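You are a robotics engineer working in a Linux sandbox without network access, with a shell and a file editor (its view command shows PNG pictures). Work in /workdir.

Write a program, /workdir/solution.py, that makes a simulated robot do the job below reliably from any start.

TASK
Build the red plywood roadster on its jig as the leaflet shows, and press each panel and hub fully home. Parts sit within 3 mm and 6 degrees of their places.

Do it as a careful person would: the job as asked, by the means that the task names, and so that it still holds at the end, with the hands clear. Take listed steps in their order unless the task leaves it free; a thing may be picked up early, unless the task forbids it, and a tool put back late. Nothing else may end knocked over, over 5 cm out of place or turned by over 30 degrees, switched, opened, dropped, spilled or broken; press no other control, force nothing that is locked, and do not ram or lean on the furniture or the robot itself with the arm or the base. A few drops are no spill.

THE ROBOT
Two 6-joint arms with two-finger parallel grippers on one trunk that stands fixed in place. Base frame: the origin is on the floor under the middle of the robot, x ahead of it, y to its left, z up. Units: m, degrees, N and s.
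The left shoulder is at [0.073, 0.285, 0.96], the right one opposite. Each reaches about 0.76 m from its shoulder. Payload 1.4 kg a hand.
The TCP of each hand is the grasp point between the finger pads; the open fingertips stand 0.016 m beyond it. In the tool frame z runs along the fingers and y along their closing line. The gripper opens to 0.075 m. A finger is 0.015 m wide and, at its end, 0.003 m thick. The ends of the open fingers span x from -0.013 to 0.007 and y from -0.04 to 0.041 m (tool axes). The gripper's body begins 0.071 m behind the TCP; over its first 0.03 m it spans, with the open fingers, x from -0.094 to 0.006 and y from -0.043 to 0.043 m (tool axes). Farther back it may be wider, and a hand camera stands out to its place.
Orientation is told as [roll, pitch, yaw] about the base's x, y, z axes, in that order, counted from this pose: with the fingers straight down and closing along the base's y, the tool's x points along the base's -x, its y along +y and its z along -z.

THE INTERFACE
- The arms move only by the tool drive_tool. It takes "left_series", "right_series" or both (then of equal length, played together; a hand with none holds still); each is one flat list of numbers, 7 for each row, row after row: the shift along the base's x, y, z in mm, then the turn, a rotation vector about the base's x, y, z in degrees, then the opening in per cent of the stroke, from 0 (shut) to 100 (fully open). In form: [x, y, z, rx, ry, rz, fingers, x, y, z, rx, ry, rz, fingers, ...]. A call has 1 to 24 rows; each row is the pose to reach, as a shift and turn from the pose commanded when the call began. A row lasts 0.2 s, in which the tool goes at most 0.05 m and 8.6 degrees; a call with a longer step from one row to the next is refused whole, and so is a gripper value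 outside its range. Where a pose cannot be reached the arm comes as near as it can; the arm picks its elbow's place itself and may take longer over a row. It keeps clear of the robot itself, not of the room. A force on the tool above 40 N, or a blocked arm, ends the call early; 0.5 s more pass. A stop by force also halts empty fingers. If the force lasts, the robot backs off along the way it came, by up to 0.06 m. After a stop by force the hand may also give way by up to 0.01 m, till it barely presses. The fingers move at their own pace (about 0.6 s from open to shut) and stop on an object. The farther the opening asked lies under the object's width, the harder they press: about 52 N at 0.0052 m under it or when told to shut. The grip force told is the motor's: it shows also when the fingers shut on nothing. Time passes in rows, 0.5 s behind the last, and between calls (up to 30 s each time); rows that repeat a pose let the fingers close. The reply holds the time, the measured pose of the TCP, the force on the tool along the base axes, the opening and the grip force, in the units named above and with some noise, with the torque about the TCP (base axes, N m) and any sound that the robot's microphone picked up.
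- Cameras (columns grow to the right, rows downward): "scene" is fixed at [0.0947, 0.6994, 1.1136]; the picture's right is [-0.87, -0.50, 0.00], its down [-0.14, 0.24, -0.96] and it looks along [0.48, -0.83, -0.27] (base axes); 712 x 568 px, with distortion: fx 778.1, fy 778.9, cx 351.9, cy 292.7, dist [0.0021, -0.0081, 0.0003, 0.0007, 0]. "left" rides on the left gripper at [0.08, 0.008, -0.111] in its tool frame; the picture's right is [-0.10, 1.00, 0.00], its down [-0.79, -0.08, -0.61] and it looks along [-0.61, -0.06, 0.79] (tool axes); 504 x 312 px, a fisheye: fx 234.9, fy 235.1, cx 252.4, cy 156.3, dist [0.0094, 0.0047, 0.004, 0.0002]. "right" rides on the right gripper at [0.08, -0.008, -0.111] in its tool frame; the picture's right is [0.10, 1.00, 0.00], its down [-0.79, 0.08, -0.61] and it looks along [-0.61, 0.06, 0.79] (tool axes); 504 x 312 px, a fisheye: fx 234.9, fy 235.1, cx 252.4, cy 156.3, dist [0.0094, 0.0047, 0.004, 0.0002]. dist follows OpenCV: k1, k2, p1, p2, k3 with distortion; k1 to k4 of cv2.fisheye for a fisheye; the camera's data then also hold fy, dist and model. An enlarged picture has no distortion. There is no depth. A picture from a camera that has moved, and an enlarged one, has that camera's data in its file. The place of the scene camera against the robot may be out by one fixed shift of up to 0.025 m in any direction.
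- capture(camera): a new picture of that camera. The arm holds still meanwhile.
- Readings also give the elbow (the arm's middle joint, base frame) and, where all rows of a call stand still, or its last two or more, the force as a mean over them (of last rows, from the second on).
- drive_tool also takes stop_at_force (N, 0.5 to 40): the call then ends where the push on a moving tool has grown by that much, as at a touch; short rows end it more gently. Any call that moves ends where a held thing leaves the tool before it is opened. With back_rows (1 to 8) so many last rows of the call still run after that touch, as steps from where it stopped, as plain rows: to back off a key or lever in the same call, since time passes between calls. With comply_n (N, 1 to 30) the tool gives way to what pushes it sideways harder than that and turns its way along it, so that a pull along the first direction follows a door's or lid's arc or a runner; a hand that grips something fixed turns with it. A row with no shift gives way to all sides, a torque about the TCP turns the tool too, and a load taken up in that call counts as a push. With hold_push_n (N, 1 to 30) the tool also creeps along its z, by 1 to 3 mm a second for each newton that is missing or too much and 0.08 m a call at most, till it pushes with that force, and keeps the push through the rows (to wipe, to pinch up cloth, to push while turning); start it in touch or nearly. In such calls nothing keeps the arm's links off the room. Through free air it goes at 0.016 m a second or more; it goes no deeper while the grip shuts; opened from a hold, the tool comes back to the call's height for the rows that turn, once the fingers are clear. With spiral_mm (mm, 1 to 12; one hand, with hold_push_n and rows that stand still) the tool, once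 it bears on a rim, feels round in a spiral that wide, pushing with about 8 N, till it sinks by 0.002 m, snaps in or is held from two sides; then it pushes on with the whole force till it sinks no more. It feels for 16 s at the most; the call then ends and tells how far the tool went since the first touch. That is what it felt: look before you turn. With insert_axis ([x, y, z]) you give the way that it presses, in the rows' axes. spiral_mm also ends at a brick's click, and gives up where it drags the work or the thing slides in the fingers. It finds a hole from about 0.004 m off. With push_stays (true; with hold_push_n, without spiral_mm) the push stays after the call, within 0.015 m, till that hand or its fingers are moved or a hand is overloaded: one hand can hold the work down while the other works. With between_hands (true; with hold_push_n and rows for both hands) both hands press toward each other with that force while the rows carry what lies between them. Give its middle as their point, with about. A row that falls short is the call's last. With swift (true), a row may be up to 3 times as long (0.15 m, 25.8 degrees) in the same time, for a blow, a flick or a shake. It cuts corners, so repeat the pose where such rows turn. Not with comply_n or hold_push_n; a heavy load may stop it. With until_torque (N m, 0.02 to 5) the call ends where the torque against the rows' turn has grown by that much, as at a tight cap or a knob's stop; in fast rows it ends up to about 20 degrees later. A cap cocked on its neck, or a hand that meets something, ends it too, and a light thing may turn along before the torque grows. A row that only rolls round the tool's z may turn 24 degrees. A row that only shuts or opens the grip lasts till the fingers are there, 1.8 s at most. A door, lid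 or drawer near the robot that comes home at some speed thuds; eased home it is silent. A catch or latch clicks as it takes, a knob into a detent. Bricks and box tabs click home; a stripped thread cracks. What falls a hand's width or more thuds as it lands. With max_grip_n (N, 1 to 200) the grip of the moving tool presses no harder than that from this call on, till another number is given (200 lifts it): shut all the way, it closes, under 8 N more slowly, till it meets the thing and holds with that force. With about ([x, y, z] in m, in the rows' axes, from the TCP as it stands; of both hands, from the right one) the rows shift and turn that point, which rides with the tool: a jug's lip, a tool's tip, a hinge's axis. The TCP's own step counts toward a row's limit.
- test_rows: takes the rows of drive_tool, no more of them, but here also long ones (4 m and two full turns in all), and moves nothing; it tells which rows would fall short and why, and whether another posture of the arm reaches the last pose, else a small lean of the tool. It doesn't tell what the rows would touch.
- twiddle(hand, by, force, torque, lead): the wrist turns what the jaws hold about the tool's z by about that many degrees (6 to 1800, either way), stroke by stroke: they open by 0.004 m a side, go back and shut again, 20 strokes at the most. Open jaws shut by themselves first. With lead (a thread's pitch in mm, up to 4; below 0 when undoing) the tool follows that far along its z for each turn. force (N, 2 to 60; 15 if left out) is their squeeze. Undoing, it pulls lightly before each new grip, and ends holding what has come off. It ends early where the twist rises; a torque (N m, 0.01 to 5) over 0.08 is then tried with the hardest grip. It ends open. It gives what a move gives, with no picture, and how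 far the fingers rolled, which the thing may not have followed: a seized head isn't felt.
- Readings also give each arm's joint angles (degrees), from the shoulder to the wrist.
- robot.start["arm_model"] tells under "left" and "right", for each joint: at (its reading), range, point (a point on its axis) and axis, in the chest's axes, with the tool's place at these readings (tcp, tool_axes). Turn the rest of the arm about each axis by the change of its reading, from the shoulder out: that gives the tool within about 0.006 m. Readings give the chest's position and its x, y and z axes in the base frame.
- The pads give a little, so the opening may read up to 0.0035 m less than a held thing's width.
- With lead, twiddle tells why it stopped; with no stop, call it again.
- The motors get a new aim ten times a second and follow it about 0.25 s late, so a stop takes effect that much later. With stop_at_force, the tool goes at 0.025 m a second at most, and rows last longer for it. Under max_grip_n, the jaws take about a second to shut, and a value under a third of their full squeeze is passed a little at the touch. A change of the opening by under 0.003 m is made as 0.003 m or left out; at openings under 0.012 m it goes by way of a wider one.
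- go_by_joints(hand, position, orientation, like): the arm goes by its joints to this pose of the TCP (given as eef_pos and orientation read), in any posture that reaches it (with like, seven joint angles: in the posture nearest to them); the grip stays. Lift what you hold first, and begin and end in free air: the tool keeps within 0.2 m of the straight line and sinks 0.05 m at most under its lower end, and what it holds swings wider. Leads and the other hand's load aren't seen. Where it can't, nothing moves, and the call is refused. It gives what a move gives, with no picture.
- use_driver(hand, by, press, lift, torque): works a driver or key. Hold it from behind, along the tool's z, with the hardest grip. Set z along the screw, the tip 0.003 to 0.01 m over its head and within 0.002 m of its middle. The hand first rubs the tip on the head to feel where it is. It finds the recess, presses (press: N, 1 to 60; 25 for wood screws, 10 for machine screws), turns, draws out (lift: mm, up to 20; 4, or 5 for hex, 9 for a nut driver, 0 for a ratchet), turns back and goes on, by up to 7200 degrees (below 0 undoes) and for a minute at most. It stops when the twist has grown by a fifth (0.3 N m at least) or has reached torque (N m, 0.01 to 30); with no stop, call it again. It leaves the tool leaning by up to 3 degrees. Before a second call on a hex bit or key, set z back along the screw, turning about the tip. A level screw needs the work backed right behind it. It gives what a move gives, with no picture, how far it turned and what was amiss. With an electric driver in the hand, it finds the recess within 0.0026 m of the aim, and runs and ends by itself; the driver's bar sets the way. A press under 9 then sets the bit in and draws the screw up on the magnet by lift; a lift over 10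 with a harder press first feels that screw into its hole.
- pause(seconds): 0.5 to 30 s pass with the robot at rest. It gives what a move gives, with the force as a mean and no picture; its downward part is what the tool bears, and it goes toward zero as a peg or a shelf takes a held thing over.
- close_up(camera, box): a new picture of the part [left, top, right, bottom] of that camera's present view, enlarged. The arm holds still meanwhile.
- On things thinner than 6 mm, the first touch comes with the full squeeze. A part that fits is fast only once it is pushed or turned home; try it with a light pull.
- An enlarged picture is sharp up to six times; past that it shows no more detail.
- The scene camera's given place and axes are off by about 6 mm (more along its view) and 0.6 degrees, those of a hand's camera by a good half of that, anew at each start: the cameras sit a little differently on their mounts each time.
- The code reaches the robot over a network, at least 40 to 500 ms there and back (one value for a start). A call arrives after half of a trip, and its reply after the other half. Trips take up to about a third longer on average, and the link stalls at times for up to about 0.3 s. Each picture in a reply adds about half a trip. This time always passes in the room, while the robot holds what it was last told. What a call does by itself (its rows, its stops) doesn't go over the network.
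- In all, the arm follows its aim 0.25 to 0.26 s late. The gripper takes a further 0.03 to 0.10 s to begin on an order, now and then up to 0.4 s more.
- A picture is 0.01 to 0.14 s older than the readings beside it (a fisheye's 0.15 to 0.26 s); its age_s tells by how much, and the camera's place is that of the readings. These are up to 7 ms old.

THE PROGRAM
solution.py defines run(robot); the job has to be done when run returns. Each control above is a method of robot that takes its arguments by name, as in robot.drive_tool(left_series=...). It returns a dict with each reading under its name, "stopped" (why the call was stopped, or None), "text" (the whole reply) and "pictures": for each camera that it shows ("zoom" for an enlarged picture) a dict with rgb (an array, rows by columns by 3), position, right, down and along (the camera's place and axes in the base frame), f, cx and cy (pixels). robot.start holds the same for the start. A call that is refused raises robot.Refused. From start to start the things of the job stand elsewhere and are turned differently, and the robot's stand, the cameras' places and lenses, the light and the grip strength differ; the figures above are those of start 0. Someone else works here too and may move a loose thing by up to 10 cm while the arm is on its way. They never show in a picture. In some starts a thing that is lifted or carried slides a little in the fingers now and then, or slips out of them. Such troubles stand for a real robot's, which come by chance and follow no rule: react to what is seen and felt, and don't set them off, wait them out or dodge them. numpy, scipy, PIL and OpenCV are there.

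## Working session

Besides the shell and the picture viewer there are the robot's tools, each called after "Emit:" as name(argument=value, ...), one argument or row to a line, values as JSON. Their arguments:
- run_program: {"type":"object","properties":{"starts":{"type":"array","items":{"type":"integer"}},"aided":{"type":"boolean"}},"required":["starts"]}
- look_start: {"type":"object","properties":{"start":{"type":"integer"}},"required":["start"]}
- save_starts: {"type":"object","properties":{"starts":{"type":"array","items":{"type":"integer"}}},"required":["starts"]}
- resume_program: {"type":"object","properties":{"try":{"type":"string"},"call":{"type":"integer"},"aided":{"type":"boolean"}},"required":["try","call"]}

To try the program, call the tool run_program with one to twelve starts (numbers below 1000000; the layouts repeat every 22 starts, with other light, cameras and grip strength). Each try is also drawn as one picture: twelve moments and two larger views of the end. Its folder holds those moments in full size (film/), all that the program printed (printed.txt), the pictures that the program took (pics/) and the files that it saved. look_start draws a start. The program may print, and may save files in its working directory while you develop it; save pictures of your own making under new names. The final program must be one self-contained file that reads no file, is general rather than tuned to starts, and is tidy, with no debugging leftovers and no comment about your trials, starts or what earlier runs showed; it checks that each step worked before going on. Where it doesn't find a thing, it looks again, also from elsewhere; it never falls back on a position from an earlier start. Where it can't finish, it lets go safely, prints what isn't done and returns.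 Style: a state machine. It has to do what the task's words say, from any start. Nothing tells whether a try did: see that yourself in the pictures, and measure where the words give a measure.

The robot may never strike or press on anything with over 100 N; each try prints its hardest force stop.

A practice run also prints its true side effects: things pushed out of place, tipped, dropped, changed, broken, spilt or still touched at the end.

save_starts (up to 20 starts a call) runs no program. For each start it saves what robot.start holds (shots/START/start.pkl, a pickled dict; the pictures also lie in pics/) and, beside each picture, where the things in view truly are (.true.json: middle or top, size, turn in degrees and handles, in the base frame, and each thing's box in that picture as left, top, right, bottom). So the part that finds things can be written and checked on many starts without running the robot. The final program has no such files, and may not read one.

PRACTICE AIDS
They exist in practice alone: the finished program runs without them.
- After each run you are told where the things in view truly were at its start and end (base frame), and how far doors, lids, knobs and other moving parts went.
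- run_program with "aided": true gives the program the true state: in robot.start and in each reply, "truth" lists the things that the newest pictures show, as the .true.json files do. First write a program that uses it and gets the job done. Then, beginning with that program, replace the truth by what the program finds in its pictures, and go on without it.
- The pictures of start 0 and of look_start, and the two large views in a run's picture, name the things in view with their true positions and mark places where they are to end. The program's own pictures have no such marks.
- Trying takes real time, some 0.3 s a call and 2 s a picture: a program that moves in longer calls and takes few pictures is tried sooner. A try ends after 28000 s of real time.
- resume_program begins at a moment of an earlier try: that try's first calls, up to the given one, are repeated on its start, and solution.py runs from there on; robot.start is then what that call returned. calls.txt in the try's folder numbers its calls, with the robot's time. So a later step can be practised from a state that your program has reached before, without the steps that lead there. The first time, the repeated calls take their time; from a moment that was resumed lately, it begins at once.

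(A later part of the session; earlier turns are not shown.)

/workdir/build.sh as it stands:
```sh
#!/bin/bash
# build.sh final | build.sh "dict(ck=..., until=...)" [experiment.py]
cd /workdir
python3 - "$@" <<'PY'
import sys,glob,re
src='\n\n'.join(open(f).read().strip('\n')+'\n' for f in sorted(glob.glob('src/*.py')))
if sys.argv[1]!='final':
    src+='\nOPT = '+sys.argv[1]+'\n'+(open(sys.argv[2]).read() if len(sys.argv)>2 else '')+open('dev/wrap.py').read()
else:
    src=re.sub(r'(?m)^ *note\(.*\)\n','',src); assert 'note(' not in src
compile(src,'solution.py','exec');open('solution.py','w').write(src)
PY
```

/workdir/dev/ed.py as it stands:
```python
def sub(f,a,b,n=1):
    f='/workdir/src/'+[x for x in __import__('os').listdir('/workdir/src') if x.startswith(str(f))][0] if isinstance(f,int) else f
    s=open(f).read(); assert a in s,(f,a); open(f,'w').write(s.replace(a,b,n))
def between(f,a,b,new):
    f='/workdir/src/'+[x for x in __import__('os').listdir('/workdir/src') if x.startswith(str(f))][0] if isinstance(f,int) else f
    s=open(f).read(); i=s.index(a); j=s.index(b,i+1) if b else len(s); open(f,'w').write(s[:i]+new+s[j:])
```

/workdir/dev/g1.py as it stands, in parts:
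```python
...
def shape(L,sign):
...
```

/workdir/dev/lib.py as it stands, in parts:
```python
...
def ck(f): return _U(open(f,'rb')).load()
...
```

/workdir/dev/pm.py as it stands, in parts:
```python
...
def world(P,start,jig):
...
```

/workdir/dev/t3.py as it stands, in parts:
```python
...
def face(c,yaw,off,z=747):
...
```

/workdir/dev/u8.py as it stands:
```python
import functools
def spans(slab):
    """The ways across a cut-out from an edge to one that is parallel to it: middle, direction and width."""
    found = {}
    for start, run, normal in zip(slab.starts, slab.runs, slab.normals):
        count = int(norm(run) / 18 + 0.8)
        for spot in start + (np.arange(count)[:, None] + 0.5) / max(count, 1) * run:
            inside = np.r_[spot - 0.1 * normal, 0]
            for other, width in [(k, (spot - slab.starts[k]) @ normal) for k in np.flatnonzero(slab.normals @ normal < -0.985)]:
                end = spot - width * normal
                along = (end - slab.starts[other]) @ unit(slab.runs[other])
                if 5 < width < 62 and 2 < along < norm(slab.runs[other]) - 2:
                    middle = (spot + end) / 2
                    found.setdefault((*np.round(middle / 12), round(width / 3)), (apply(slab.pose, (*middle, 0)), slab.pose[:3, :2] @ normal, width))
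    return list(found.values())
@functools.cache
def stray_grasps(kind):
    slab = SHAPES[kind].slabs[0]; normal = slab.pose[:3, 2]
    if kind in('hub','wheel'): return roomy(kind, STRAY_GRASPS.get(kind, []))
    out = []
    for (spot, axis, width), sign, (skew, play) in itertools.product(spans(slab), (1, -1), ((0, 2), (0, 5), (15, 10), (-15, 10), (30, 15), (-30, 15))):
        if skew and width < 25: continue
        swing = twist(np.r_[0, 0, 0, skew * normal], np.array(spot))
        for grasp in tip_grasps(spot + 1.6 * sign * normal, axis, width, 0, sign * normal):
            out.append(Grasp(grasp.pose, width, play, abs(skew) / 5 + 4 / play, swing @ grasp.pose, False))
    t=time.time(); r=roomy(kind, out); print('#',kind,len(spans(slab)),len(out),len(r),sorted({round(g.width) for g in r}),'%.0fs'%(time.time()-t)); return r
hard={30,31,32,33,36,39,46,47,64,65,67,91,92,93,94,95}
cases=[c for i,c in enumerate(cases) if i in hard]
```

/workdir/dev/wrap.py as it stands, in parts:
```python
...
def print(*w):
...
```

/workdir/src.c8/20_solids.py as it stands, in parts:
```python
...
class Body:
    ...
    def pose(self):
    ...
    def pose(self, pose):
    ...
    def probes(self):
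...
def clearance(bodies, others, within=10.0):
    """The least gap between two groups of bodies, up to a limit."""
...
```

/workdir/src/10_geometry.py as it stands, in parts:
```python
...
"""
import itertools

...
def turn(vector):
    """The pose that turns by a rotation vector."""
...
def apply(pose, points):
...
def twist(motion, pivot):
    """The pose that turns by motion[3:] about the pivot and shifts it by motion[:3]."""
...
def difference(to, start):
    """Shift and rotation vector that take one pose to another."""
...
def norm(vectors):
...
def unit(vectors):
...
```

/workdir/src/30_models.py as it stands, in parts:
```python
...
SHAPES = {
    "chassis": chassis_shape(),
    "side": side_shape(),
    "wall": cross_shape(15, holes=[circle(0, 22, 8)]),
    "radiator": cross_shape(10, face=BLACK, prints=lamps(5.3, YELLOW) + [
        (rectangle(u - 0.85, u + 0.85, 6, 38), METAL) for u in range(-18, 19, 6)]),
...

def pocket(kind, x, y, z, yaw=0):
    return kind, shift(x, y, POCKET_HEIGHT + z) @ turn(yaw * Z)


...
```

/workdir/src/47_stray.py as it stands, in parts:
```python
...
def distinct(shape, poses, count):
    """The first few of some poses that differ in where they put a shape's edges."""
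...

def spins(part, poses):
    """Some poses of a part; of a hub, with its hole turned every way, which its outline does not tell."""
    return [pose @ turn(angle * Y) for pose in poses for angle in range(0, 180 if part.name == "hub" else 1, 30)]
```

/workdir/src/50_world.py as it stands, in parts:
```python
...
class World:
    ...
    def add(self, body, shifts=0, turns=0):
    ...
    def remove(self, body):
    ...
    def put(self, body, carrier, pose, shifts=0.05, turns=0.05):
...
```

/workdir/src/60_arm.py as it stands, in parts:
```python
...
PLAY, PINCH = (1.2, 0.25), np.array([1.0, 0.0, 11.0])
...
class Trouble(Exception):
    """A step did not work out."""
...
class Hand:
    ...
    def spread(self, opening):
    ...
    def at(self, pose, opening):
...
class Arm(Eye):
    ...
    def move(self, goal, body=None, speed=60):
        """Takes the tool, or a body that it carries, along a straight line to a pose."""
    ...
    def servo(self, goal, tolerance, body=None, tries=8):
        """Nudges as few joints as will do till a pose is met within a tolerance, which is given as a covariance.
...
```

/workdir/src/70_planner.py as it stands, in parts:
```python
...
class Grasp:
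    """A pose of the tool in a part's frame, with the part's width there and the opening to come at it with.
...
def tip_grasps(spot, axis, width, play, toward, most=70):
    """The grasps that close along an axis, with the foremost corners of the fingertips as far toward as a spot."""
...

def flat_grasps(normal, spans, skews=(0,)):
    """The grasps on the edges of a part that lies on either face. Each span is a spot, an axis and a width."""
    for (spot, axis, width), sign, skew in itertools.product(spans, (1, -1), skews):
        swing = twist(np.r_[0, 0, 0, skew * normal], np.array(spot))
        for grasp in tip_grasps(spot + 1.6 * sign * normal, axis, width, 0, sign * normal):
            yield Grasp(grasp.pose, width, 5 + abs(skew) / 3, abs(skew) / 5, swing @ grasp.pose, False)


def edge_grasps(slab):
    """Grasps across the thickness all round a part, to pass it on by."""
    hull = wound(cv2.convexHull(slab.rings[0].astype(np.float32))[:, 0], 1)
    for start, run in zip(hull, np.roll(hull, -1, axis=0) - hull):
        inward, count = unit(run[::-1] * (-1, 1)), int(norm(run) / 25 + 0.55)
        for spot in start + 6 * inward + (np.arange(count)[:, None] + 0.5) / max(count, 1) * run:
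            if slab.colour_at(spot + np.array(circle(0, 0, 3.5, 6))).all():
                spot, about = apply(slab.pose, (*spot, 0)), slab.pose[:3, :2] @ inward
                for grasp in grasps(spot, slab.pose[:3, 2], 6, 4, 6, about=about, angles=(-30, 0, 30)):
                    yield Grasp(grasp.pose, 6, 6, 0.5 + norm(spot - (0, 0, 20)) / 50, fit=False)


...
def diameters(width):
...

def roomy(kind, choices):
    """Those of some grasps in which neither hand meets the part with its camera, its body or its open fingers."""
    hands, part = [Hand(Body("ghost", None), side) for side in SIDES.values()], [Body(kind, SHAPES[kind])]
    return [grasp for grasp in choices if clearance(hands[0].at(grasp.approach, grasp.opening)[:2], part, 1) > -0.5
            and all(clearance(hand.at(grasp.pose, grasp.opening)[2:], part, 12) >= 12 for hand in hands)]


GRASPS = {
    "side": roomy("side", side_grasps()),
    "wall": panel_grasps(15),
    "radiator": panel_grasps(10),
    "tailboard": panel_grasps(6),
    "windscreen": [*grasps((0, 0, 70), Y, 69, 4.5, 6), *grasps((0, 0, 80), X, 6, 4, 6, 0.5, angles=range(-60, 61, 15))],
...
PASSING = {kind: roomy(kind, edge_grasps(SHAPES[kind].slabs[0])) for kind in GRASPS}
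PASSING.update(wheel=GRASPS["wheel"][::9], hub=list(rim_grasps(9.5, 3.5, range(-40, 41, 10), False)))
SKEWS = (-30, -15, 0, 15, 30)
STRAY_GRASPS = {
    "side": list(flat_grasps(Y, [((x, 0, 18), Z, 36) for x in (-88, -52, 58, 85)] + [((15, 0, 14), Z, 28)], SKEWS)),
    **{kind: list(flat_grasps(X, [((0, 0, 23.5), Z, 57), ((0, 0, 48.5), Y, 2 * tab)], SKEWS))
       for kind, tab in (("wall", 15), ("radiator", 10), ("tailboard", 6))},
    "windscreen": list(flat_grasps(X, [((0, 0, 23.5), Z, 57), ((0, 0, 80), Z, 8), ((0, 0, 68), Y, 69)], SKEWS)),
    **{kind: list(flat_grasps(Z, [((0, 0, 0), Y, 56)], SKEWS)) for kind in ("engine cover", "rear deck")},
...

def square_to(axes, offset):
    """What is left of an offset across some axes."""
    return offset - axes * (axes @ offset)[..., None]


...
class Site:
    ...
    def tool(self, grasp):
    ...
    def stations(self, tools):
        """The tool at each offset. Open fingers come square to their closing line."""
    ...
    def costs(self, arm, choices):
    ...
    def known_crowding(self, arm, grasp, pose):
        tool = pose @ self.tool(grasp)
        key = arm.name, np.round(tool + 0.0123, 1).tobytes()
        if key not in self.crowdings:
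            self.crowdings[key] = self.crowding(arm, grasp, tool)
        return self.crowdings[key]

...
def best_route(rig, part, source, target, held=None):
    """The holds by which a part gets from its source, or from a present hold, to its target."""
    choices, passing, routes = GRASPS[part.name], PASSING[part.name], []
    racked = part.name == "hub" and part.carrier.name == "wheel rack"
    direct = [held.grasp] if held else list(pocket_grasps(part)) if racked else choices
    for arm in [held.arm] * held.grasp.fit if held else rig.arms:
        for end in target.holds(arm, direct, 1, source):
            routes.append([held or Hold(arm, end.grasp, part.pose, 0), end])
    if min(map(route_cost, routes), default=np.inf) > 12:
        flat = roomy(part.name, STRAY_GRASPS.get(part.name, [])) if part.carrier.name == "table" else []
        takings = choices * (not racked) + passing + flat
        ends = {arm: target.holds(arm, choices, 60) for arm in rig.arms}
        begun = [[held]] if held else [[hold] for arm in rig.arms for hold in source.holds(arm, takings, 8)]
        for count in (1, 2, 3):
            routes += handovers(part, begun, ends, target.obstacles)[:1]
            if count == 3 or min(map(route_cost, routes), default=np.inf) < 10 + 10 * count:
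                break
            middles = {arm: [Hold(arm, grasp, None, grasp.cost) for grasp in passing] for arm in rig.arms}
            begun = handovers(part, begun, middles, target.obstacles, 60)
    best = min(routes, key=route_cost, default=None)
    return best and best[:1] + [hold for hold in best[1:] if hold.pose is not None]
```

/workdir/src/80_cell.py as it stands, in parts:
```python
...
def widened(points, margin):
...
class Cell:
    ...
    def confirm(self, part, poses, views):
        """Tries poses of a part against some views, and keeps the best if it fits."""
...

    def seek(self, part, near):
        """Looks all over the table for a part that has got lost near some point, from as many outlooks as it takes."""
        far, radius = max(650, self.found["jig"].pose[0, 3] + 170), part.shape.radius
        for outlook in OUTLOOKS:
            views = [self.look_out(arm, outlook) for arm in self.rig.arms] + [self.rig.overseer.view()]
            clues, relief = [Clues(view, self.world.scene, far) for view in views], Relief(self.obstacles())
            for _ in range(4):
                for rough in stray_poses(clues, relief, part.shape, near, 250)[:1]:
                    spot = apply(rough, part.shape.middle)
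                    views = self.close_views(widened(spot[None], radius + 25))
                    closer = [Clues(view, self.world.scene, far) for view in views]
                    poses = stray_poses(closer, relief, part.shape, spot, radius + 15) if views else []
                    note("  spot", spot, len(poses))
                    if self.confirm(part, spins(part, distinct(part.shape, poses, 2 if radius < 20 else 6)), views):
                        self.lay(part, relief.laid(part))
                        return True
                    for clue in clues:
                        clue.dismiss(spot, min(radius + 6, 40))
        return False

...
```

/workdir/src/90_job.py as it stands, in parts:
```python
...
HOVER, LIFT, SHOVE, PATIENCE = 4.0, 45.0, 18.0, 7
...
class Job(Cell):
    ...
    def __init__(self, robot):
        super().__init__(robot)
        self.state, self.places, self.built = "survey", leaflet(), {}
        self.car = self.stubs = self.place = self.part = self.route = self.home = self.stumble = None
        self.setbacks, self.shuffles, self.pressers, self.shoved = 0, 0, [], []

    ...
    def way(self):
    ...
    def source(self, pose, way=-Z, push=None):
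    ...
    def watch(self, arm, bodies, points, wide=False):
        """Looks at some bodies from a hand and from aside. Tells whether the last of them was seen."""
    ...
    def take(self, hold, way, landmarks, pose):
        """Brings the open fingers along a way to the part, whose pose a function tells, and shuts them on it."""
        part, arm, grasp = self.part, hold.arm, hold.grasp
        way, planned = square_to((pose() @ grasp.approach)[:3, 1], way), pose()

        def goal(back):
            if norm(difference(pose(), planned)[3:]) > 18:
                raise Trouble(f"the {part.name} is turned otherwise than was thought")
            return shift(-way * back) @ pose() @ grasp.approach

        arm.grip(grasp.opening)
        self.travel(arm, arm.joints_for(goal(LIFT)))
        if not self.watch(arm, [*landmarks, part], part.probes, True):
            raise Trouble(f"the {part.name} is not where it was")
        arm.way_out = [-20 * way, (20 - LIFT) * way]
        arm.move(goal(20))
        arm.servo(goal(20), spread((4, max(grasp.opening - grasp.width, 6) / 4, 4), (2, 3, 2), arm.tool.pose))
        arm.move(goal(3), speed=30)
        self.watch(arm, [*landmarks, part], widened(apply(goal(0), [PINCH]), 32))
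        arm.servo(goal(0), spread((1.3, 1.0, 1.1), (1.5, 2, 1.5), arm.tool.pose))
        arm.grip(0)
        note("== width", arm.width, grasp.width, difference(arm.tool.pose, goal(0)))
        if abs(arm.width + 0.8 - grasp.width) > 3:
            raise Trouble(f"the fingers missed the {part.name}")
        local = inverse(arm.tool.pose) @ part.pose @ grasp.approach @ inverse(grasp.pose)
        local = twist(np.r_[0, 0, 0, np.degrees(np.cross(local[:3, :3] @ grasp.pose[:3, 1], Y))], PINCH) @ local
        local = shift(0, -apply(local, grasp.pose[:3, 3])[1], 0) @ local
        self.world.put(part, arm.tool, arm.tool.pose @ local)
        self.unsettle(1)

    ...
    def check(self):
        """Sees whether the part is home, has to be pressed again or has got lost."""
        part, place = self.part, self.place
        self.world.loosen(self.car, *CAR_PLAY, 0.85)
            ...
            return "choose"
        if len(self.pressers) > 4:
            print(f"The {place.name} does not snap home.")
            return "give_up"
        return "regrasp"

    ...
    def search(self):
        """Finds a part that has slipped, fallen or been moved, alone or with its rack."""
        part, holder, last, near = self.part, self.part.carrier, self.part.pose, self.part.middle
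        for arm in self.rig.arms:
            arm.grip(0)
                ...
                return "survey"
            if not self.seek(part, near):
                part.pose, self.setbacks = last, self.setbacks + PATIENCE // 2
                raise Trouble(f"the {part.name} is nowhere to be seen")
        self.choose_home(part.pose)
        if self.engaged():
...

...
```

```bash
cd /workdir; cat src/60_arm.py; cat src/50_world.py
```

```text
# --------------------------------------------------------------------------------------------------------------- arm

STROKE, ROW_SHIFT, ROW_TURN, ROWS = 75.0, 48.0, 8.3, 24
STIFFNESS = np.radians([80, 80, 80, 10, 10, 10]) * 1000
PULSE_GAIN = np.array([0.9, 1.0, 1.0, 0.7, 0.7, 0.7])
PULSE_NOISE = np.array([0.08, 0.14, 0.14, 0.11, 0.11, 0.11])
PLAY, PINCH = (1.2, 0.25), np.array([1.0, 0.0, 11.0])
SMOOTH = np.array([True, False, False, True, True, True])
LEVEL_SCALE = whitening(spread((0.5, 1.5, 0.7), (2.5, 1.0, 2.5)))


class Trouble(Exception):
    """A step did not work out."""


def burden(joints):
    """A factor on each joint's friction: the shoulder's grows as the arm leans out."""
    return 1 + np.eye(6)[1] * (0.63 * np.sin(np.radians(np.maximum(joints, -20))) - 0.45)


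def jerkiness(rates, way):
    """The share of a level move that is left to the shoulder and the elbow, which move in jerks."""
    effects, move = LEVEL_SCALE @ rates[:, SMOOTH], unit(LEVEL_SCALE @ np.r_[way, 0, 0, 0])
    return 1 - move @ effects @ np.linalg.pinv(effects) @ move


def camera_pose(picture):
    down = unit(np.asarray(picture["down"], float))
    return frame(unit(np.cross(down, picture["along"])), down, np.asarray(picture["position"]) * 1000)


class Eye:
    """A camera."""

    def __init__(self, rig, name, camera):
        self.rig, self.name, self.camera = rig, name, camera
        self.lens = View(rig.robot.start["pictures"][name], camera)

    def picture(self, points):
        """A new picture: the whole of it, or enlarged round some points."""
        if points is None:
            return self.rig.call("capture", camera=self.name)["pictures"][self.name]
        size, shape = self.lens.size, np.array([1, 0.8 if self.name == "scene" else 1])
        pixels = np.clip(self.lens.project(points), 0, size)
        half = shape * np.clip((np.ptp(pixels, axis=0) / shape).max() / 2 + 10, size[0] / 12, size[0] / 3.8)
        middle = np.clip((pixels.min(0) + pixels.max(0)) / 2, half, size - half)
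        box = np.round(np.r_[middle - half, middle + half]).astype(int).tolist()
        return self.rig.call("close_up", camera=self.name, box=box)["pictures"]["zoom"]

    def view(self, points=None):
        return View(self.picture(points), self.camera)


class Hand:
    """The solid parts of a gripper and its camera, riding on a frame."""

    def __init__(self, tool, side):
        self.tool = tool
        self.fingers = [Body(name, SHAPES[name], carrier=tool) for name in ("finger", "thumb")]
        self.bodies = self.fingers + [Body("palm", SHAPES["palm"], carrier=tool),
                                      Body("mount", SHAPES["mount"], shift(0, 8 * side, 0), tool)]

    def spread(self, opening):
        for finger, sign in zip(self.fingers, (1, -1)):
            finger.local = shift(0, sign * opening / 2, 0)

    def at(self, pose, opening):
        self.tool.pose = pose
        self.spread(opening)
        return self.bodies


class Arm(Eye):
    """One arm, steered joint by joint. A joint stays behind its aim by a lag, and starts only beyond a threshold."""

    def __init__(self, rig, name):
        self.world, self.name, self.side, start = rig.world, name, SIDES[name], rig.robot.start
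        self.joints = self.aim = np.delete(start[name + "_joint angles"], 2)
        self.stand = self.world.add(Body("stand", None))
        self.world.shake(self.stand, shift(SHOULDER * (1, self.side, 1)), (5, 3, 2), 0.5)
        self.linkage = self.world.add(Linkage(self.side, self.stand, self.joints, self.read_pose(start)),
                                      (1.0, 1.0, 1.0), (1.6, 1.6, 1.6))
        self.play = self.world.add(Body("play", None, carrier=self.linkage), *PLAY)
        seat = shift(1, 0, -0.3) @ turn((0.35 * self.side, 0.78, 0))
        self.tool = self.world.add(Body("tool", None, seat, self.play), 0.6, 0.2)
        self.mount = inverse(self.linkage.reading) @ camera_pose(start["pictures"][name])
        super().__init__(rig, name, self.world.add(Body("camera", None, inverse(seat) @ self.mount, self.tool), 3, 0.4))
        self.jaws = self.world.add(Body("jaws", None, carrier=self.tool))
        self.hand, self.ghost = Hand(self.jaws, self.side), Hand(Body("ghost", None), self.side)
        self.limbs = [Body(name, SHAPES[name]) for name in ("upper arm", "forearm", "wrist")]
        for body in self.hand.bodies + self.limbs:
            self.world.add(body)
        self.lags = np.array([[0.4, 1.5, 0.8, 1.3, 1.0, 0.85], [0.4, 2.2, 1.25, 1.3, 1.0, 0.85]])
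        self.thresholds = self.lags + 0.1
        self.opening, self.in_step, self.way_out, self.handicap = STROKE, False, [], 0
        self.read(start)

    def read_pose(self, reply):
        pose = shift(np.asarray(reply[self.name + "_eef_pos"]) * 1000)
        pose[:3, :3] = Rotation.from_euler("xyz", reply[self.name + "_orientation"], degrees=True).as_matrix()
        return pose @ DOWN

    def read(self, reply):
        joints = np.delete(reply[self.name + "_joint angles"], 2)
        travel = norm(joints - self.joints)
        if travel > 0.15:
            self.world.loosen(self.play, *PLAY, 0.95 * np.exp(-travel / 30))
        self.joints = joints
        self.linkage.read(joints, self.read_pose(reply))
        self.force = np.asarray(reply.get(self.name + "_mean force", reply[self.name + "_force"]), float)
        self.width = reply[self.name + "_grip_width"] * 1000
        self.hand.spread(self.width)
        for limb, pose in zip(self.limbs, links(self.side, joints + self.linkage.offsets)[1:]):
            limb.local = pose

    @property
    def load(self):
        return [body for body in self.world.carried(self.tool) if body.shape is not None]

    @property
    def empty(self):
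        return self.width < 2

    @property
    def solids(self):
        return self.hand.bodies + self.limbs + self.load

    def joints_for(self, pose, body=None):
        """The joints that bring the tool, or a body that it carries, to a pose."""
        end = inverse(self.stand.pose) @ pose @ inverse((body or self.tool).pose) @ self.linkage.pose
        return backward(self.side, end) - self.linkage.offsets

    def tool_at(self, joints):
        return self.stand.pose @ self.linkage.at(joints) @ self.play.local @ self.tool.local

    def phantom(self, joints, opening, load):
        """The solid parts of the arm and a load, as they would be at some joints."""
        bones = links(self.side, joints + self.linkage.offsets)[1:]
        return (self.ghost.at(self.tool_at(joints), opening)
                + [Body(limb.name, limb.shape, pose) for limb, pose in zip(self.limbs, bones)]
                + [Body(body.name, body.shape, body.local, self.ghost.tool) for body in load])

    def leaning(self, joints, senses):
        """The aim that keeps joints moving each in its sense, or at rest where the sense is 0."""
        return joints + burden(joints) * (self.lags[0] * (senses + 1) + self.lags[1] * (senses - 1)) / 2

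    def rows(self, aims):
        """The series for some aims, with turns that run on past half a circle."""
        origin, rows = forward(self.side, self.aim), [np.zeros(7)]
        for aim in aims:
            step = difference(forward(self.side, aim), origin)
            step[3:] = min(step[3:], step[3:] - 360 * unit(step[3:]), key=lambda way: norm(way - rows[-1][3:6]))
            rows.append(np.r_[step, 100 * self.opening / STROKE])
        return {self.name + "_series": np.ravel(rows[1:]).tolist()}

    def send(self, aims):
        """Plays aims, one a row, with more rows between those that lie far apart."""
        if not self.in_step:
            self.synchronise()
        dense = []
        for start, end in zip([self.aim] + list(aims), aims):
            step = difference(forward(self.side, end), forward(self.side, start))
            count = int(1.1 * max(norm(step[:3]) / ROW_SHIFT, norm(step[3:]) / ROW_TURN)) + 1
            dense += list(np.linspace(start, end, count + 1)[1:])
        for first in range(0, len(dense), ROWS):
            batch = dense[first:first + ROWS]
            reply = self.rig.call("drive_tool", **self.rows(batch))
            self.aim = batch[-1]
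            if reply["stopped"] or "out of reach" in reply["text"]:
                for arm in self.rig.arms:
                    arm.aim, arm.in_step = arm.joints, False
                raise Trouble(f"the {self.name} arm stopped: {reply['stopped'] or reply['text'].splitlines()[0]}")
        for arm in self.rig.arms:
            if arm.load and arm.empty:
                raise Trouble(f"the {arm.load[0].name} has slipped out of the fingers")

    def can_aim(self, aims):
        """Whether the robot would accept some aims, which it does not where they lie in its own body."""
        if not self.in_step:
            self.synchronise()
        rows = self.rows(aims[::-1 - len(aims) // ROWS][::-1])
        return "every row is in reach" in self.rig.call("test_rows", **rows)["text"]

    def synchronise(self):
        """Makes the aim known again, at the start and after a call that was cut short."""
        pose = forward(self.side, self.joints)
        angles = Rotation.from_matrix((pose @ DOWN)[:3, :3]).as_euler("xyz", degrees=True)
        self.aim = self.joints
        self.rig.call("go_by_joints", hand=self.name, position=(pose[:3, 3] / 1000).tolist(),
                      orientation=angles.tolist(), like=np.insert(self.joints, 2, 0).tolist())
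        self.in_step = True

    def grip(self, opening):
        self.opening = float(np.clip(opening, 0, STROKE))
        self.send([self.aim] * 4)

    def glide(self, path):
        """Follows a path of joints, one a row, leading each joint by its lag."""
        path = np.vstack([self.joints, path])
        moving = np.ptp(path, axis=0) > 0.25
        path = np.where(moving, path, self.joints)
        senses = np.clip(np.diff(path, axis=0) / 0.02, -1, 1)
        aims = [self.leaning(path[0], 0.8 * senses[0])] + list(self.leaning(path[1:], senses))
        self.send(aims + [aims[-1]] * 3 + [self.leaning(path[-1], 0)] * 2)
        learnt = np.flatnonzero((np.abs(senses[-1]) == 1) & (np.ptp(path, axis=0) > 1))
        rows = (senses[-1, learnt] < 0).astype(int)
        missing = ((path[-1] - self.joints) * senses[-1])[learnt]
        self.lags[rows, learnt] = np.clip(self.lags[rows, learnt] + 0.3 * np.clip(missing, -0.6, 0.6), 0, 3.2)

    def path(self, poses, body):
        """The joints that take the tool, or a body that it carries, through some poses."""
        path = self.joints_for(np.array([(body or self.tool).pose, *poses]), body)
        if slack(path[1:]).min() < -3:
            raise Trouble(f"the {self.name} arm cannot reach that far")
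        return path[1:] - path[0] + self.joints

    def move(self, goal, body=None, speed=60):
        """Takes the tool, or a body that it carries, along a straight line to a pose."""
        self.glide(self.path(line((body or self.tool).pose, goal, speed), body))

    def withdraw(self, offset, speed=60):
        """Shifts the tool by an offset, or by as much of it as is within reach."""
        poses = line(self.tool.pose, shift(offset) @ self.tool.pose, speed)
        poses = list(itertools.takewhile(lambda pose: slack(self.joints_for(pose)) > -2, poses))
        if poses:
            self.glide(self.path(poses, None))

    def leave(self):
        """Goes back into free air by the way that was noted on coming."""
        while self.way_out:
            offset = self.way_out.pop(0)
            self.withdraw(offset, 25 + norm(offset))

    def bearing(self, poses, force, body=None, smooth=False):
        """The aims that follow poses while the fingertips push with a force. To be smooth, the shoulder and the elbow
        stay at rest, and the other joints keep to the poses as well as they can."""
        steps, rates = self.path(poses, body) - self.joints, self.linkage.effect(apply(self.tool.pose, PINCH))
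        onward = np.linalg.solve(rates, np.r_[unit(force), 0, 0, 0])
        if smooth:
            effects = LEVEL_SCALE @ self.linkage.effect((body or self.tool).pose[:3, 3])
            instead = np.linalg.pinv(effects * SMOOTH) @ effects
            steps, onward = steps @ instead.T, instead @ onward
        senses = np.clip((np.diff(np.vstack([steps[:1], steps]), axis=0) + 0.2 * onward) / 0.01, -1, 1)
        return list(self.leaning(self.joints + steps, senses) + np.degrees(force @ rates[:3]) / STIFFNESS)

    def relax(self):
        """Takes the load off the joints where they stand."""
        for _ in range(2):
            self.send(np.linspace(self.aim, self.leaning(self.joints, 0), 3)[[1, 2, 2]])

    def nudge(self, steps):
        """Moves some joints a little, by a short pulse beyond their thresholds."""
        start, senses, columns = self.joints, np.sign(steps), np.arange(6)
        rows, rest = (senses < 0).astype(int), self.leaning(start + steps, 0)
        thresholds = self.thresholds[rows, columns]
        pulse = np.where(senses, start + senses * burden(start) * thresholds + steps / PULSE_GAIN, rest)
        self.send([pulse, pulse, rest, rest])
        missing = (start + steps - self.joints) * senses
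        missing += 0.08 * (np.abs(self.joints - start) < 0.05) * np.abs(senses)
        self.thresholds[rows, columns] = np.clip(thresholds + 0.5 * missing, 0, self.lags.max(0) + 1)

    def servo(self, goal, tolerance, body=None, tries=8):
        """Nudges as few joints as will do till a pose is met within a tolerance, which is given as a covariance.
        Tells how many nudges it made."""
        body, scale = body or self.tool, whitening(tolerance)
        for attempt in range(tries + 1):
            error = scale @ difference(goal, body.pose)
            if norm(error) < 1 or attempt == tries:
                return attempt
            effects, options = scale @ self.linkage.effect(body.pose[:3, 3]), []
            for chosen in map(np.array, itertools.product((False, True), repeat=6)):
                if chosen.any():
                    matrix, steps = effects[:, chosen], np.zeros(6)
                    steps[chosen] = np.linalg.solve(matrix.T @ matrix + 0.02 * np.eye(chosen.sum()), matrix.T @ error)
                    noise = np.sum((matrix * (PULSE_NOISE + 0.1 * np.abs(steps))[chosen]) ** 2)
                    options.append((norm(error - effects @ steps) ** 2 + 0.25 * np.log1p(2 * noise), steps))
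            steps = min(options, key=lambda option: option[0])[1]
            if np.abs(steps).max() > 1.5:
                self.glide(np.linspace(self.joints, self.joints + steps, 2 + int(np.abs(steps).max() / 2))[1:])
            else:
                self.nudge(steps)

    def view(self, points=None):
        picture = self.picture(points)
        self.world.loosen(self.play, *PLAY, 0.99)
        self.linkage.read(self.joints, camera_pose(picture) @ inverse(self.mount))
        return View(picture, self.camera)


class Rig:
    """The robot with its two arms."""

    def __init__(self, robot, world):
        self.robot, self.world, self.snapped = robot, world, False
        self.arms = [Arm(self, name) for name in SIDES]
        camera = Body("camera", None, camera_pose(robot.start["pictures"]["scene"]))
        self.overseer = Eye(self, "scene", world.add(camera, 14, 0.6))

    def other(self, arm):
        return self.arms[arm is self.arms[0]]

    def call(self, control, **arguments):
        try:
            reply = getattr(self.robot, control)(**arguments)
        except self.robot.Refused as refusal:
            raise Trouble(f"{control} was refused: {refusal}") from None
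        self.snapped |= "snap" in reply["text"]
        if "time" in reply:
            for arm in self.arms:
                arm.read(reply)
        return reply
# ------------------------------------------------------------------------------------------------------------- world

class World:
    """The bodies known so far, with one covariance over the errors of their poses, each in the body's own frame."""

    def __init__(self):
        self.bodies, self.covariance = [], np.zeros((0, 0))
        self.table = self.add(Body("table", SHAPES["table"]))

    @property
    def scene(self):
        return [body for body in self.bodies if body.shape is not None]

    def add(self, body, shifts=0, turns=0):
        self.bodies.append(body)
        self.covariance = np.pad(self.covariance, (0, 6))
        self.blur(body, shifts, turns)
        return body

    def remove(self, body):
        for child in self.carried(body):
            self.remove(child)
        self.covariance = np.delete(np.delete(self.covariance, self.rows(body), 0), self.rows(body), 1)
        self.bodies.remove(body)

    def state(self):
        return [(body, dict(vars(body))) for body in self.bodies], self.covariance.copy()

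    def restore(self, state):
        for body, values in state[0]:
            vars(body).update(values)
        self.covariance = state[1].copy()

    def carried(self, carrier):
        return [body for body in self.bodies if body.carrier is carrier]

    def rows(self, body):
        start = 6 * self.bodies.index(body)
        return slice(start, start + 6)

    def blur(self, body, shifts, turns, keep=1.0):
        """Adds doubt about a body's pose along and about its own axes, keeping a share of what was known."""
        rows = self.rows(body)
        self.covariance[rows] *= keep
        self.covariance[:, rows] *= keep
        self.covariance[rows, rows] += spread(shifts, turns)

    def shake(self, body, about, shifts, turns):
        """Adds doubt about a body's pose along and about the axes of another pose."""
        link = np.linalg.inv(body.effect(about[:3, 3]))
        self.covariance[self.rows(body), self.rows(body)] += link @ spread(shifts, turns, about) @ link.T

    def loosen(self, body, shifts, turns, keep):
        """Lets a body that wanders round its usual pose forget part of where it was."""
        body.local = moved(body.usual, keep * difference(body.local, body.usual))
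        self.blur(body, *(np.sqrt(1 - keep ** 2) * np.asarray(size) for size in (shifts, turns)), keep)

    def put(self, body, carrier, pose, shifts=0.05, turns=0.05):
        body.carrier = carrier
        body.pose = pose
        self.blur(body, shifts, turns, keep=0)

    def effect(self, body, pivot):
        """How the errors of a body and its carriers move the body, as a motion about the pivot."""
        matrix = np.zeros((6, len(self.covariance)))
        while body is not None:
            matrix[:, self.rows(body)] = body.effect(pivot)
            body = body.carrier
        return matrix

    def doubt(self, body, against, pivot):
        link = self.effect(body, pivot) - self.effect(against, pivot)
        return link @ self.covariance @ link.T + spread(0.05, 0.02), link

    def match(self, views, anchor, bodies=None):
        """Matches a body, or some that it carries, to views from one camera. Nothing is changed yet."""
        bodies, camera = bodies or [anchor], views[0].camera
        local, pivot = anchor.local, np.mean([body.middle for body in bodies], 0)

        def move(pose):
            anchor.pose = pose @ anchor.pose

        fit = align(views, self.scene, bodies, move, pivot, self.doubt(anchor, camera, pivot)[0])
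        fit.anchor, fit.camera, fit.pivot, fit.seen = anchor, camera, pivot, inverse(camera.pose) @ anchor.pose
        anchor.local = local
        return fit

    def accept(self, fit):
        """Shares out what a match has shown among all the poses that were in doubt."""
        doubt, link = self.doubt(fit.anchor, fit.camera, fit.pivot)
        gain = self.covariance @ link.T @ np.linalg.inv(doubt)
        about = shift(fit.pivot)
        for _ in range(3):
            motion = difference(fit.camera.pose @ fit.seen @ inverse(fit.anchor.pose) @ about, about)
            for body, error in zip(self.bodies, (gain @ motion).reshape(-1, 6)):
                if error.any():
                    body.correct(error)
        self.covariance -= gain @ (doubt - fit.doubt) @ gain.T
        self.covariance = (self.covariance + self.covariance.T) / 2
```

```bash
cd /workdir/dev; head -12 ../src/10_geometry.py; cat > _e.py <<'EOF'
from ed import *
between(70,'def flat_grasps(','def edge_grasps(','''def spans(slab):
    """The ways across a cut-out from an edge to another that is parallel to it: middle, direction and width."""
    found = {}
    for start, run, normal in zip(slab.starts, slab.runs, slab.normals):
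        count = int(norm(run) / 18 + 0.8)
        spots = start + (np.arange(count)[:, None] + 0.5) / max(count, 1) * run
        for spot, other in itertools.product(spots, np.flatnonzero(slab.normals @ normal < -0.985)):
            width = (spot - slab.starts[other]) @ normal
            along = (spot - width * normal - slab.starts[other]) @ unit(slab.runs[other])
            if 5 < width < 62 and 2 < along < norm(slab.runs[other]) - 2:
                middle = spot - width / 2 * normal
                span = apply(slab.pose, (*middle, 0)), slab.pose[:3, :2] @ normal, width
                found.setdefault((*np.round(middle / 12), round(width / 3)), span)
    return list(found.values())


''')
sub(70,'''def roomy(kind, choices):''','''def roomy(kind, choices, gap=-0.5):''')
sub(70,'''part, 1) > -0.5
''','''part, 1) > gap
''')
between(70,'SKEWS = (','def square_to(','''

@functools.cache
def stray_grasps(kind):
    """The grasps on the edges of a part that lies on either face. The wide ones may be askew till the fingers shut."""
    slab, found = SHAPES[kind].slabs[0], []
    ways = diameters(56) if kind == "wheel" else spans(slab)
    manners = ((0, 2), (0, 5), (15, 10), (-15, 10), (30, 15), (-30, 15))
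    for (spot, axis, width), down, (skew, play) in itertools.product(ways, slab.pose[:3, 2] * [[1], [-1]], manners):
        if skew == 0 or width > 25 and kind != "wheel":
            swing = twist(np.r_[0, 0, 0, skew * down], np.array(spot))
            found += [Grasp(grasp.pose, width, play, abs(skew) / 5 + 4 / play, swing @ grasp.pose, False)
                      for grasp in tip_grasps(spot + 1.6 * down, axis, width, 0, down)]
    return roomy(kind, found, 0.8)


''')
sub(70,'''        flat = roomy(part.name, STRAY_GRASPS.get(part.name, [])) if part.carrier.name == "table" else []
        takings = choices * (not racked) + passing + flat
''','''        takings = choices * (not racked) + passing + (stray_grasps(part.name) if part.carrier.name == "table" else [])
''')
sub(10,'import itertools','import functools\nimport itertools')
EOF
python3 _e.py; cat > u9.py <<'EOF'
hard={30,31,32,33,36,39,46,47,64,65,67,91,92,93,94,95}
for k in GRASPS:
    t=time.time(); r=stray_grasps(k); print('#',k,len(r),sorted({round(g.width) for g in r}),'%.0fs'%(time.time()-t))
cases=[c for i,c in enumerate(cases) if i in hard]
EOF
OMP_NUM_THREADS=1 python3 u7.py 0 1 u9.py
```

```text
"""Builds the red plywood roadster on its jig.

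Lengths are in mm, angles in degrees, poses are 4 x 4 matrices in the base frame.

Every part is known as a cut-out of plywood. The hand cameras match these shapes against their pictures, which tells
where a hand truly is, how a part lies in the fingers and whether it has gone home. The arms are steered on that.
"""
import itertools

import cv2
import numpy as np
from scipy.spatial.transform import Rotation
# side 3044 [7, 16, 35, 36, 40, 51, 54, 61] 4s
# wall 644 [7, 30, 44, 57, 60] 1s
# radiator 732 [7, 20, 44, 57, 60] 1s
# tailboard 1118 [7, 12, 44, 57, 60] 1s
# windscreen 791 [7, 8, 9, 52, 57, 60] 1s
# engine cover 864 [8, 56, 60] 1s
# rear deck 892 [7, 56] 1s
# wheel 1440 [56] 0s
# hub 0 [] 0s
0 wall [435. 271. 761.] reach 250 of 756 gap -0 NONE 1s
1 rear deck [664. -33. 743.] reach 46 of 1504 gap 30 ok 6.1 w7 0s
2 engine cover [505.  23. 743.] reach 420 of 1342 gap 1 ok 4.9 w8 1s
3 wheel [685.  96. 743.] reach 266 of 2054 gap 7 NONE 0s
4 side [701. 181. 743.] reach 191 of 3433 gap 1 ok 18.9 w40 0s
5 rear deck [ 744. -135.  743.] reach 36 of 1504 gap 23 ok 10.0 w56 0s
6 wall [493.  74. 743.] reach 197 of 756 gap 4 ok 6.6 w7 0s
7 tailboard [453.  79. 743.] reach 359 of 1212 gap 0 ok 9.8 w7 1s
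8 side [742. 302. 743.] reach 41 of 3433 gap 12 NONE 0s
9 wall [513. 177. 743.] reach 167 of 756 gap 1 ok 6.2 w44 0s
10 rear deck [644. -21. 743.] reach 176 of 1504 gap 11 ok 4.2 w56 0s
11 engine cover [ 465. -180.  743.] reach 384 of 1342 gap 2 ok 5.2 w8 0s
12 radiator [375. 288. 755.] reach 264 of 832 gap 1 ok 4.4 w44 0s
13 wall [448. 365. 761.] reach 181 of 756 gap -0 NONE 0s
14 rear deck [527.  14. 751.] reach 294 of 1504 gap 1 ok 4.8 w7 1s
15 tailboard [551. 193. 743.] reach 300 of 1212 gap 3 ok 4.6 w7 0s
```

```bash
cd /workdir/dev; OMP_NUM_THREADS=1 python3 u7.py 0 1 u8.py | grep -v '^#' | awk '{print $1,$2,$(NF-2),$(NF-1)}' | tr '\n' ';'
```

```text
0 wall -0 NONE;1 rear 6.1 w7;2 engine 4.9 w8;Traceback (most recent call last):
  File "/workdir/dev/u7.py", line 8, in <module>
    ch=GRASPS[part.name]+PASSING[part.name]+stray_grasps(part.name) if 'stray_grasps' in globals() else GRASPS[part.name]+PASSING[part.name]+roomy(part.name,STRAY_GRASPS.get(part.name,[]))
                                            ~~~~~~~~~~~~^^^^^^^^^^^
  File "<string>", line 19, in stray_grasps
NameError: name 'STRAY_GRASPS' is not defined
```

```bash
cd /workdir/dev; cat > u9.py <<'EOF'
hard={30,93}
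cases=[c for i,c in enumerate(cases) if i in hard]
import lib
for f,pose in cases:
    job=ck(f)[1]; part=job.part; job.world.put(part,job.world.table,pose)
    print(f,(pose@part.shape.slabs[0].pose)[:3].round(2),part.probes[:,2].min(),part.probes[:,2].max())
    src=job.source(pose); ch=GRASPS[part.name]+PASSING[part.name]+stray_grasps(part.name)
    for arm in job.rig.arms:
        c=src.costs(arm,ch)[:,0]; res=[]
        for k in np.flatnonzero(np.isfinite(c)):
            g=ch[k]; tool=pose@g.approach; fs=[];hs=[]
            for st in src.stations(tool):
                b=arm.ghost.at(st,g.opening); fs.append(clearance(b[:2],src.obstacles,6)); hs.append(clearance(b[2:],src.obstacles,18))
            res.append((round(min(min(fs),min(hs)/3),1),round(g.width),round(g.opening),round(c[k],1)))
        print(arm.name,sorted(res)[::-1][:5])
cases=[]
EOF
OMP_NUM_THREADS=1 python3 u7.py 0 1 u9.py
```

```text
../runs/042_start103/ck0349.pkl [[  0.01   1.     0.   411.08]
 [ -1.     0.01   0.   270.92]
 [  0.     0.     1.   760.92]] 757.9185743296548 763.9185743296548
left [(np.float64(-0.0), 44, 64, np.float64(0.8)), (np.float64(-1.1), 57, 75, np.float64(4.6)), (np.float64(-1.4), 57, 75, np.float64(2.5)), (np.float64(-1.4), 44, 64, np.float64(2.6)), (np.float64(-1.5), 57, 75, np.float64(3.1))]
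right [(np.float64(-2.1), 44, 64, np.float64(2.8)), (np.float64(-2.8), 57, 75, np.float64(2.3)), (np.float64(-2.9), 44, 74, np.float64(2.0)), (np.float64(-2.9), 44, 74, np.float64(1.9)), (np.float64(-2.9), 44, 64, np.float64(2.2))]
../runs/044_start123/ck0330.pkl [[ -0.3    0.95   0.   425.32]
 [ -0.95  -0.3    0.   372.23]
 [  0.    -0.     1.   761.15]] 758.1501429802427 764.1501431450743
left [(np.float64(1.4), 44, 48, np.float64(2.7)), (np.float64(-0.5), 44, 54, np.float64(2.7)), (np.float64(-1.0), 57, 75, np.float64(2.9)), (np.float64(-1.1), 57, 75, np.float64(7.5)), (np.float64(-1.1), 57, 75, np.float64(5.0))]
right [(np.float64(-4.5), 44, 64, np.float64(44.3))]
```

```bash
cd /workdir/dev; cat > _e.py <<'EOF'
from ed import *
sub(70,'key = arm.name, np.round(tool','key = arm.name, grasp.opening, np.round(tool')
sub(90,'''        arm.move(goal(3), speed=30)
        self.watch(arm, [*landmarks, part], widened(apply(goal(0), [PINCH]), 32))
        arm.servo(goal(0), spread((1.3, 1.0, 1.1), (1.5, 2, 1.5), arm.tool.pose))
''','''        arm.move(goal(7 if stray else 3), speed=30)
        self.watch(arm, [*landmarks, part], widened(apply(goal(0), [PINCH]), 32))
        if stray:
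            arm.servo(goal(6.5), spread((1.3, 0.8, 1.5), (1.5, 2, 1.5), arm.tool.pose))
            arm.move(goal(1), speed=20)
        arm.servo(goal(0), spread((1.3, 1.0, 1.1), (1.5, 2, 1.5), arm.tool.pose))
''')
sub(90,'''        part, arm, grasp = self.part, hold.arm, hold.grasp
        way, planned''','''        part, arm, grasp, stray = self.part, hold.arm, hold.grasp, self.part.carrier is self.world.table
        way, planned''')
sub(90,'''        if len(self.pressers) > 4:
''','''        if len(self.pressers) > 2 and part in self.guessed:
            self.guessed.remove(part)
            self.world.put(part, self.world.table, reversed_pose(part, part.pose), 0.5, 0.5)
            return "choose"
        if len(self.pressers) > 4:
''')
sub(90,'''        """Sees whether the part is home, has to be pressed again or has got lost."""''',
'''        """Sees whether the part is home, has to be pressed again, is the wrong way round or has got lost."""''')
sub(90,'''self.pressers, self.shoved = 0, 0, [], []''','''self.pressers, self.shoved, self.guessed = 0, 0, [], [], set()''')
sub(90,'''            if not self.seek(part, near):
                part.pose, self.setbacks = last, self.setbacks + PATIENCE // 2
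                raise Trouble(f"the {part.name} is nowhere to be seen")
''','''            if not self.seek(part, last):
                part.pose, self.setbacks = last, self.setbacks + PATIENCE // 2
                raise Trouble(f"the {part.name} is nowhere to be seen")
            if part.name in REVERSIBLE:
                self.guessed.add(part)
''')
sub(90,'''        part, holder, last, near = self.part, self.part.carrier, self.part.pose, self.part.middle
''','''        part, holder, last = self.part, self.part.carrier, self.part.pose
''')
sub(80,'''    def seek(self, part, near):
        """Looks all over the table for a part that has got lost near some point, from as many outlooks as it takes."""
        far, radius = max(650, self.found["jig"].pose[0, 3] + 170), part.shape.radius
''','''    def seek(self, part, last):
        """Looks all over the table for a part that has got lost at some pose, from as many outlooks as it takes."""
        far, radius = max(650, self.found["jig"].pose[0, 3] + 170), part.shape.radius
        near = apply(last, part.shape.middle)
''')
sub(80,'''                    if self.confirm(part, spins(part, distinct(part.shape, poses, 2 if radius < 20 else 6)), views):
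''','''                    poses = distinct(part.shape, poses, 2 if radius < 20 else 6)
                    if self.confirm(part, [trial for pose in poses for trial in readings(part, pose, last)], views):
''')
between(47,'def spins(',None,'''def reversed_pose(part, pose):
    return pose @ turn(180 * REVERSIBLE.get(part.name, 0 * Z))


def readings(part, pose, last):
    """What an outline at a pose may mean. A hub's hole may be turned any way. A part that looks alike either way
    round is taken to have turned as little as may be since its last pose."""
    if part.name == "hub":
        return [pose @ turn(angle * Y) for angle in range(0, 180, 30)]
    return [min(pose, reversed_pose(part, pose), key=lambda way: norm(difference(way, last)[3:]))]
''')
sub(30,'''

def pocket(''','''REVERSIBLE = {"engine cover": X, "rear deck": X, "radiator": Z, "tailboard": Z, "windscreen": Z}


def pocket(''')
EOF
python3 _e.py; grep -n "REVERSIBLE" -B3 ../src/30_models.py; grep -n "def middle" -A3 ../src/20_solids.py; cat > u9.py <<'EOF'
hard={30,31,32,33,36,39,46,47,64,65,67,91,92,93,94,95}
cases=[c for i,c in enumerate(cases) if i in hard]
EOF
OMP_NUM_THREADS=1 python3 u7.py 0 1 u9.py
```

```text
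97-    "jig": jig_shape(),
98-    "table": Shape(block(150, 1100, -800, 800, TABLE_HEIGHT - 30, TABLE_HEIGHT, TABLE)),
99-}
100:REVERSIBLE = {"engine cover": X, "rear deck": X, "radiator": Z, "tailboard": Z, "windscreen": Z}
191:    def middle(self):
192-        return apply(self.pose, self.shape.middle)
193-
194-    def attach(self, carrier):
0 wall [435. 271. 761.] reach 250 of 756 gap -0 NONE 1s
1 rear deck [664. -33. 743.] reach 46 of 1504 gap 30 ok 6.1 w7 1s
2 engine cover [505.  23. 743.] reach 420 of 1342 gap 1 ok 4.9 w8 2s
3 wheel [685.  96. 743.] reach 266 of 2054 gap 7 NONE 1s
4 side [701. 181. 743.] reach 191 of 3433 gap 1 ok 18.9 w40 4s
5 rear deck [ 744. -135.  743.] reach 36 of 1504 gap 23 ok 10.0 w56 0s
6 wall [493.  74. 743.] reach 197 of 756 gap 4 ok 6.6 w7 0s
7 tailboard [453.  79. 743.] reach 359 of 1212 gap 0 ok 9.8 w7 2s
8 side [742. 302. 743.] reach 41 of 3433 gap 12 NONE 0s
9 wall [513. 177. 743.] reach 167 of 756 gap 1 ok 6.2 w44 0s
10 rear deck [644. -21. 743.] reach 176 of 1504 gap 11 ok 4.2 w56 0s
11 engine cover [ 465. -180.  743.] reach 384 of 1342 gap 2 ok 5.2 w8 1s
12 radiator [375. 288. 755.] reach 264 of 832 gap 1 ok 4.4 w44 1s
13 wall [448. 365. 761.] reach 181 of 756 gap -0 ok 6.3 w44 0s
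14 rear deck [527.  14. 751.] reach 294 of 1504 gap 1 ok 4.8 w7 1s
15 tailboard [551. 193. 743.] reach 300 of 1212 gap 3 ok 4.6 w7 0s
```

```bash
cd /workdir; awk 'length>120{print FILENAME": "FNR}' src/*; ./build.sh "dict(drops=[4,5,6,7,8])" dev/exp_inj.py; cd dev; (OMP_NUM_THREADS=1 PERT=1 timeout 500 python3 sim.py 3 2>&1 | tail -4); cat wrap.py | head -70
```

```text
layout 3 [ 458. -101.]
    rear left hub choose | == rear left hub 10.8 ['right', 'right']
rear left hub spin ['    origin = view.camera.pose[:3, 3]', '             ^^^^^^^^^^^', "AttributeError: 'NoneType' object has no attribute 'camera'"]
    28s


# ================================================================ development wrapper
import pickle, sys, types, os, time, traceback, json
np.set_printoptions(precision=2, suppress=True, linewidth=200)
_m = types.ModuleType('solmod'); sys.modules['solmod'] = _m
for _k, _v in list(globals().items()):
    if isinstance(_v, type) and _v.__module__ == Body.__module__ and _v.__module__ != 'builtins' or _k in ('Body','Shape'):
        setattr(_m, _k, _v)
_CLS = {k: v for k, v in globals().items() if isinstance(v, type) and getattr(v, '__module__', 0) == Body.__module__ and not k.startswith('_')}
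class _Proxy:
    def __init__(s, r, n): s.r, s.n, s.start, s.Refused, s.t = r, n, r.start, r.Refused, 0
    def __getattr__(s, name):
        def f(**k):
            r = getattr(s.r, name)(**k); s.n += 1; s.t = r.get('time', s.t); s.last = r
            extra = [l for l in r['text'].splitlines() if not l.startswith(('time', 'left_', 'right_', 'chest', 'taken')) and 'f, cx and cy' not in l and 'joints allow' not in l and not l.startswith('stops so')]
            if (extra or r['stopped']) and extra != ['every row is in reach']: log('!!', name, r['stopped'], extra)
            return r
        return f
class _P(pickle.Pickler):
    def persistent_id(s, o):
        if isinstance(o, _Proxy): return ('robot',)
        if isinstance(o, type) and _CLS.get(o.__name__) is o: return ('cls', o.__name__)
        if isinstance(o, np.ndarray) and o.ndim == 3 and o.size > 100000 and not OPT.get('dump'): return ('none',)
        if isinstance(o, Shape):
            for k, v in SHAPES.items():
                if v is o: return ('shape', k)
class _U(pickle.Unpickler):
    def persistent_load(s, p):
        return None if p[0] == 'none' else _R if p[0] == 'robot' else SHAPES[p[1]] if p[0] == 'shape' else _CLS[p[1]]
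_LOG = open('log.txt', 'w'); _T0 = time.time(); _DATA = []
def log(*w):
    _LOG.write('[%d %.0fs] ' % (_R.n, time.time() - _T0) + ' '.join(('%.2f' % x) if isinstance(x, float) else str(x) for x in w) + '\n'); _LOG.flush()
def _overlay(view, scene, bodies, im, col):
    o = view.camera.pose[:3, 3]; sc = im.shape[1] / view.size[0]
    pts = np.vstack([apply(b.pose, b.shape.points[::2]) for b in bodies]); px = view.project(pts); k = view.shows(px, 0)
    pts, px = pts[k], px[k]; k = cast(scene, o, unit(pts - o))[0] > norm(pts - o) - .4
    for u, v in px[k]: cv2.circle(im, (int(((u + .5) * sc - .5) * 16), int(((v + .5) * sc - .5) * 16)), 10, col, -1, cv2.LINE_AA, 4)
_vinit = View.__init__
def _vi(s, picture, camera):
    _vinit(s, picture, camera); s.n = _R.n
View.__init__ = _vi
_rec = Cell.recognise
def _recognise(s, views, anchor, bodies=None, *a, **k):
    before = inverse(views[0].camera.pose) @ anchor.pose; t = time.time()
    if OPT.get('dump'): _P(open('m%04d_%s.pkl' % (_R.n, anchor.name[:5].replace(' ', '')), 'wb')).dump((s.world, views, anchor, bodies))
    fit = _rec(s, views, anchor, bodies, *a, **k)
    d = np.zeros(6); sd = d
    if fit.doubt is not None:
        ab = shift(fit.pivot); d = difference(fit.camera.pose @ fit.seen @ inverse(before) @ inverse(fit.camera.pose) @ ab, ab); sd = np.sqrt(np.diag(fit.doubt))
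    log('  see', anchor.name, 'F' if views[0].bend is not None else 'S' if views[0].camera.carrier is None else 'Z', 'q%.2f s%.0f m%.0f' % (fit.quality, fit.support, fit.surprise), '' if fit.good else 'BAD', d.round(1))
    arm = ([a for a in s.rig.arms if a.camera is views[0].camera] + [None])[0]
    if fit.good and arm: _DATA.append((_R.n, arm.name, anchor.name, arm.joints.copy(), arm.linkage.reading.copy(), inverse(arm.linkage.reading) @ arm.tool.pose, fit.seen, arm.camera.local.copy()))
    for v in views:
        if not hasattr(v, 'im'): v.im = cv2.resize(np.clip(v.rgb[:, :, ::-1], 0, 255).astype('u1'), None, fx=1.6 if v.bend is not None else 1, fy=1.6 if v.bend is not None else 1, interpolation=cv2.INTER_CUBIC)
        _overlay(v, s.world.scene, bodies or [anchor], v.im, (255, 0, 255) if not fit.good else (0, 255, 255) if anchor.carrier is None else (0, 255, 0))
        cv2.imwrite('v%04d.jpg' % v.n, v.im)
    return fit
Cell.recognise = _recognise
_servo = Arm.servo
def _sv(s, goal, tol, body=None, *a, **k):
    n = _R.n; e0 = difference(goal, (body or s.tool).pose); r = _servo(s, goal, tol, body, *a, **k)
    log('  servo', s.name[0], e0.round(1), '->', difference(goal, (body or s.tool).pose).round(1), 'n', _R.n - n); return r
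Arm.servo = _sv
_send = Arm.send
def _sd(s, aims, **k):
    q0 = s.joints; _send(s, aims, **k); _DATA.append((_R.n, s.name, 'send', q0, np.array(aims), s.joints, s.force))
Arm.send = _sd
def note(*w): log(*w)
_print = print
```

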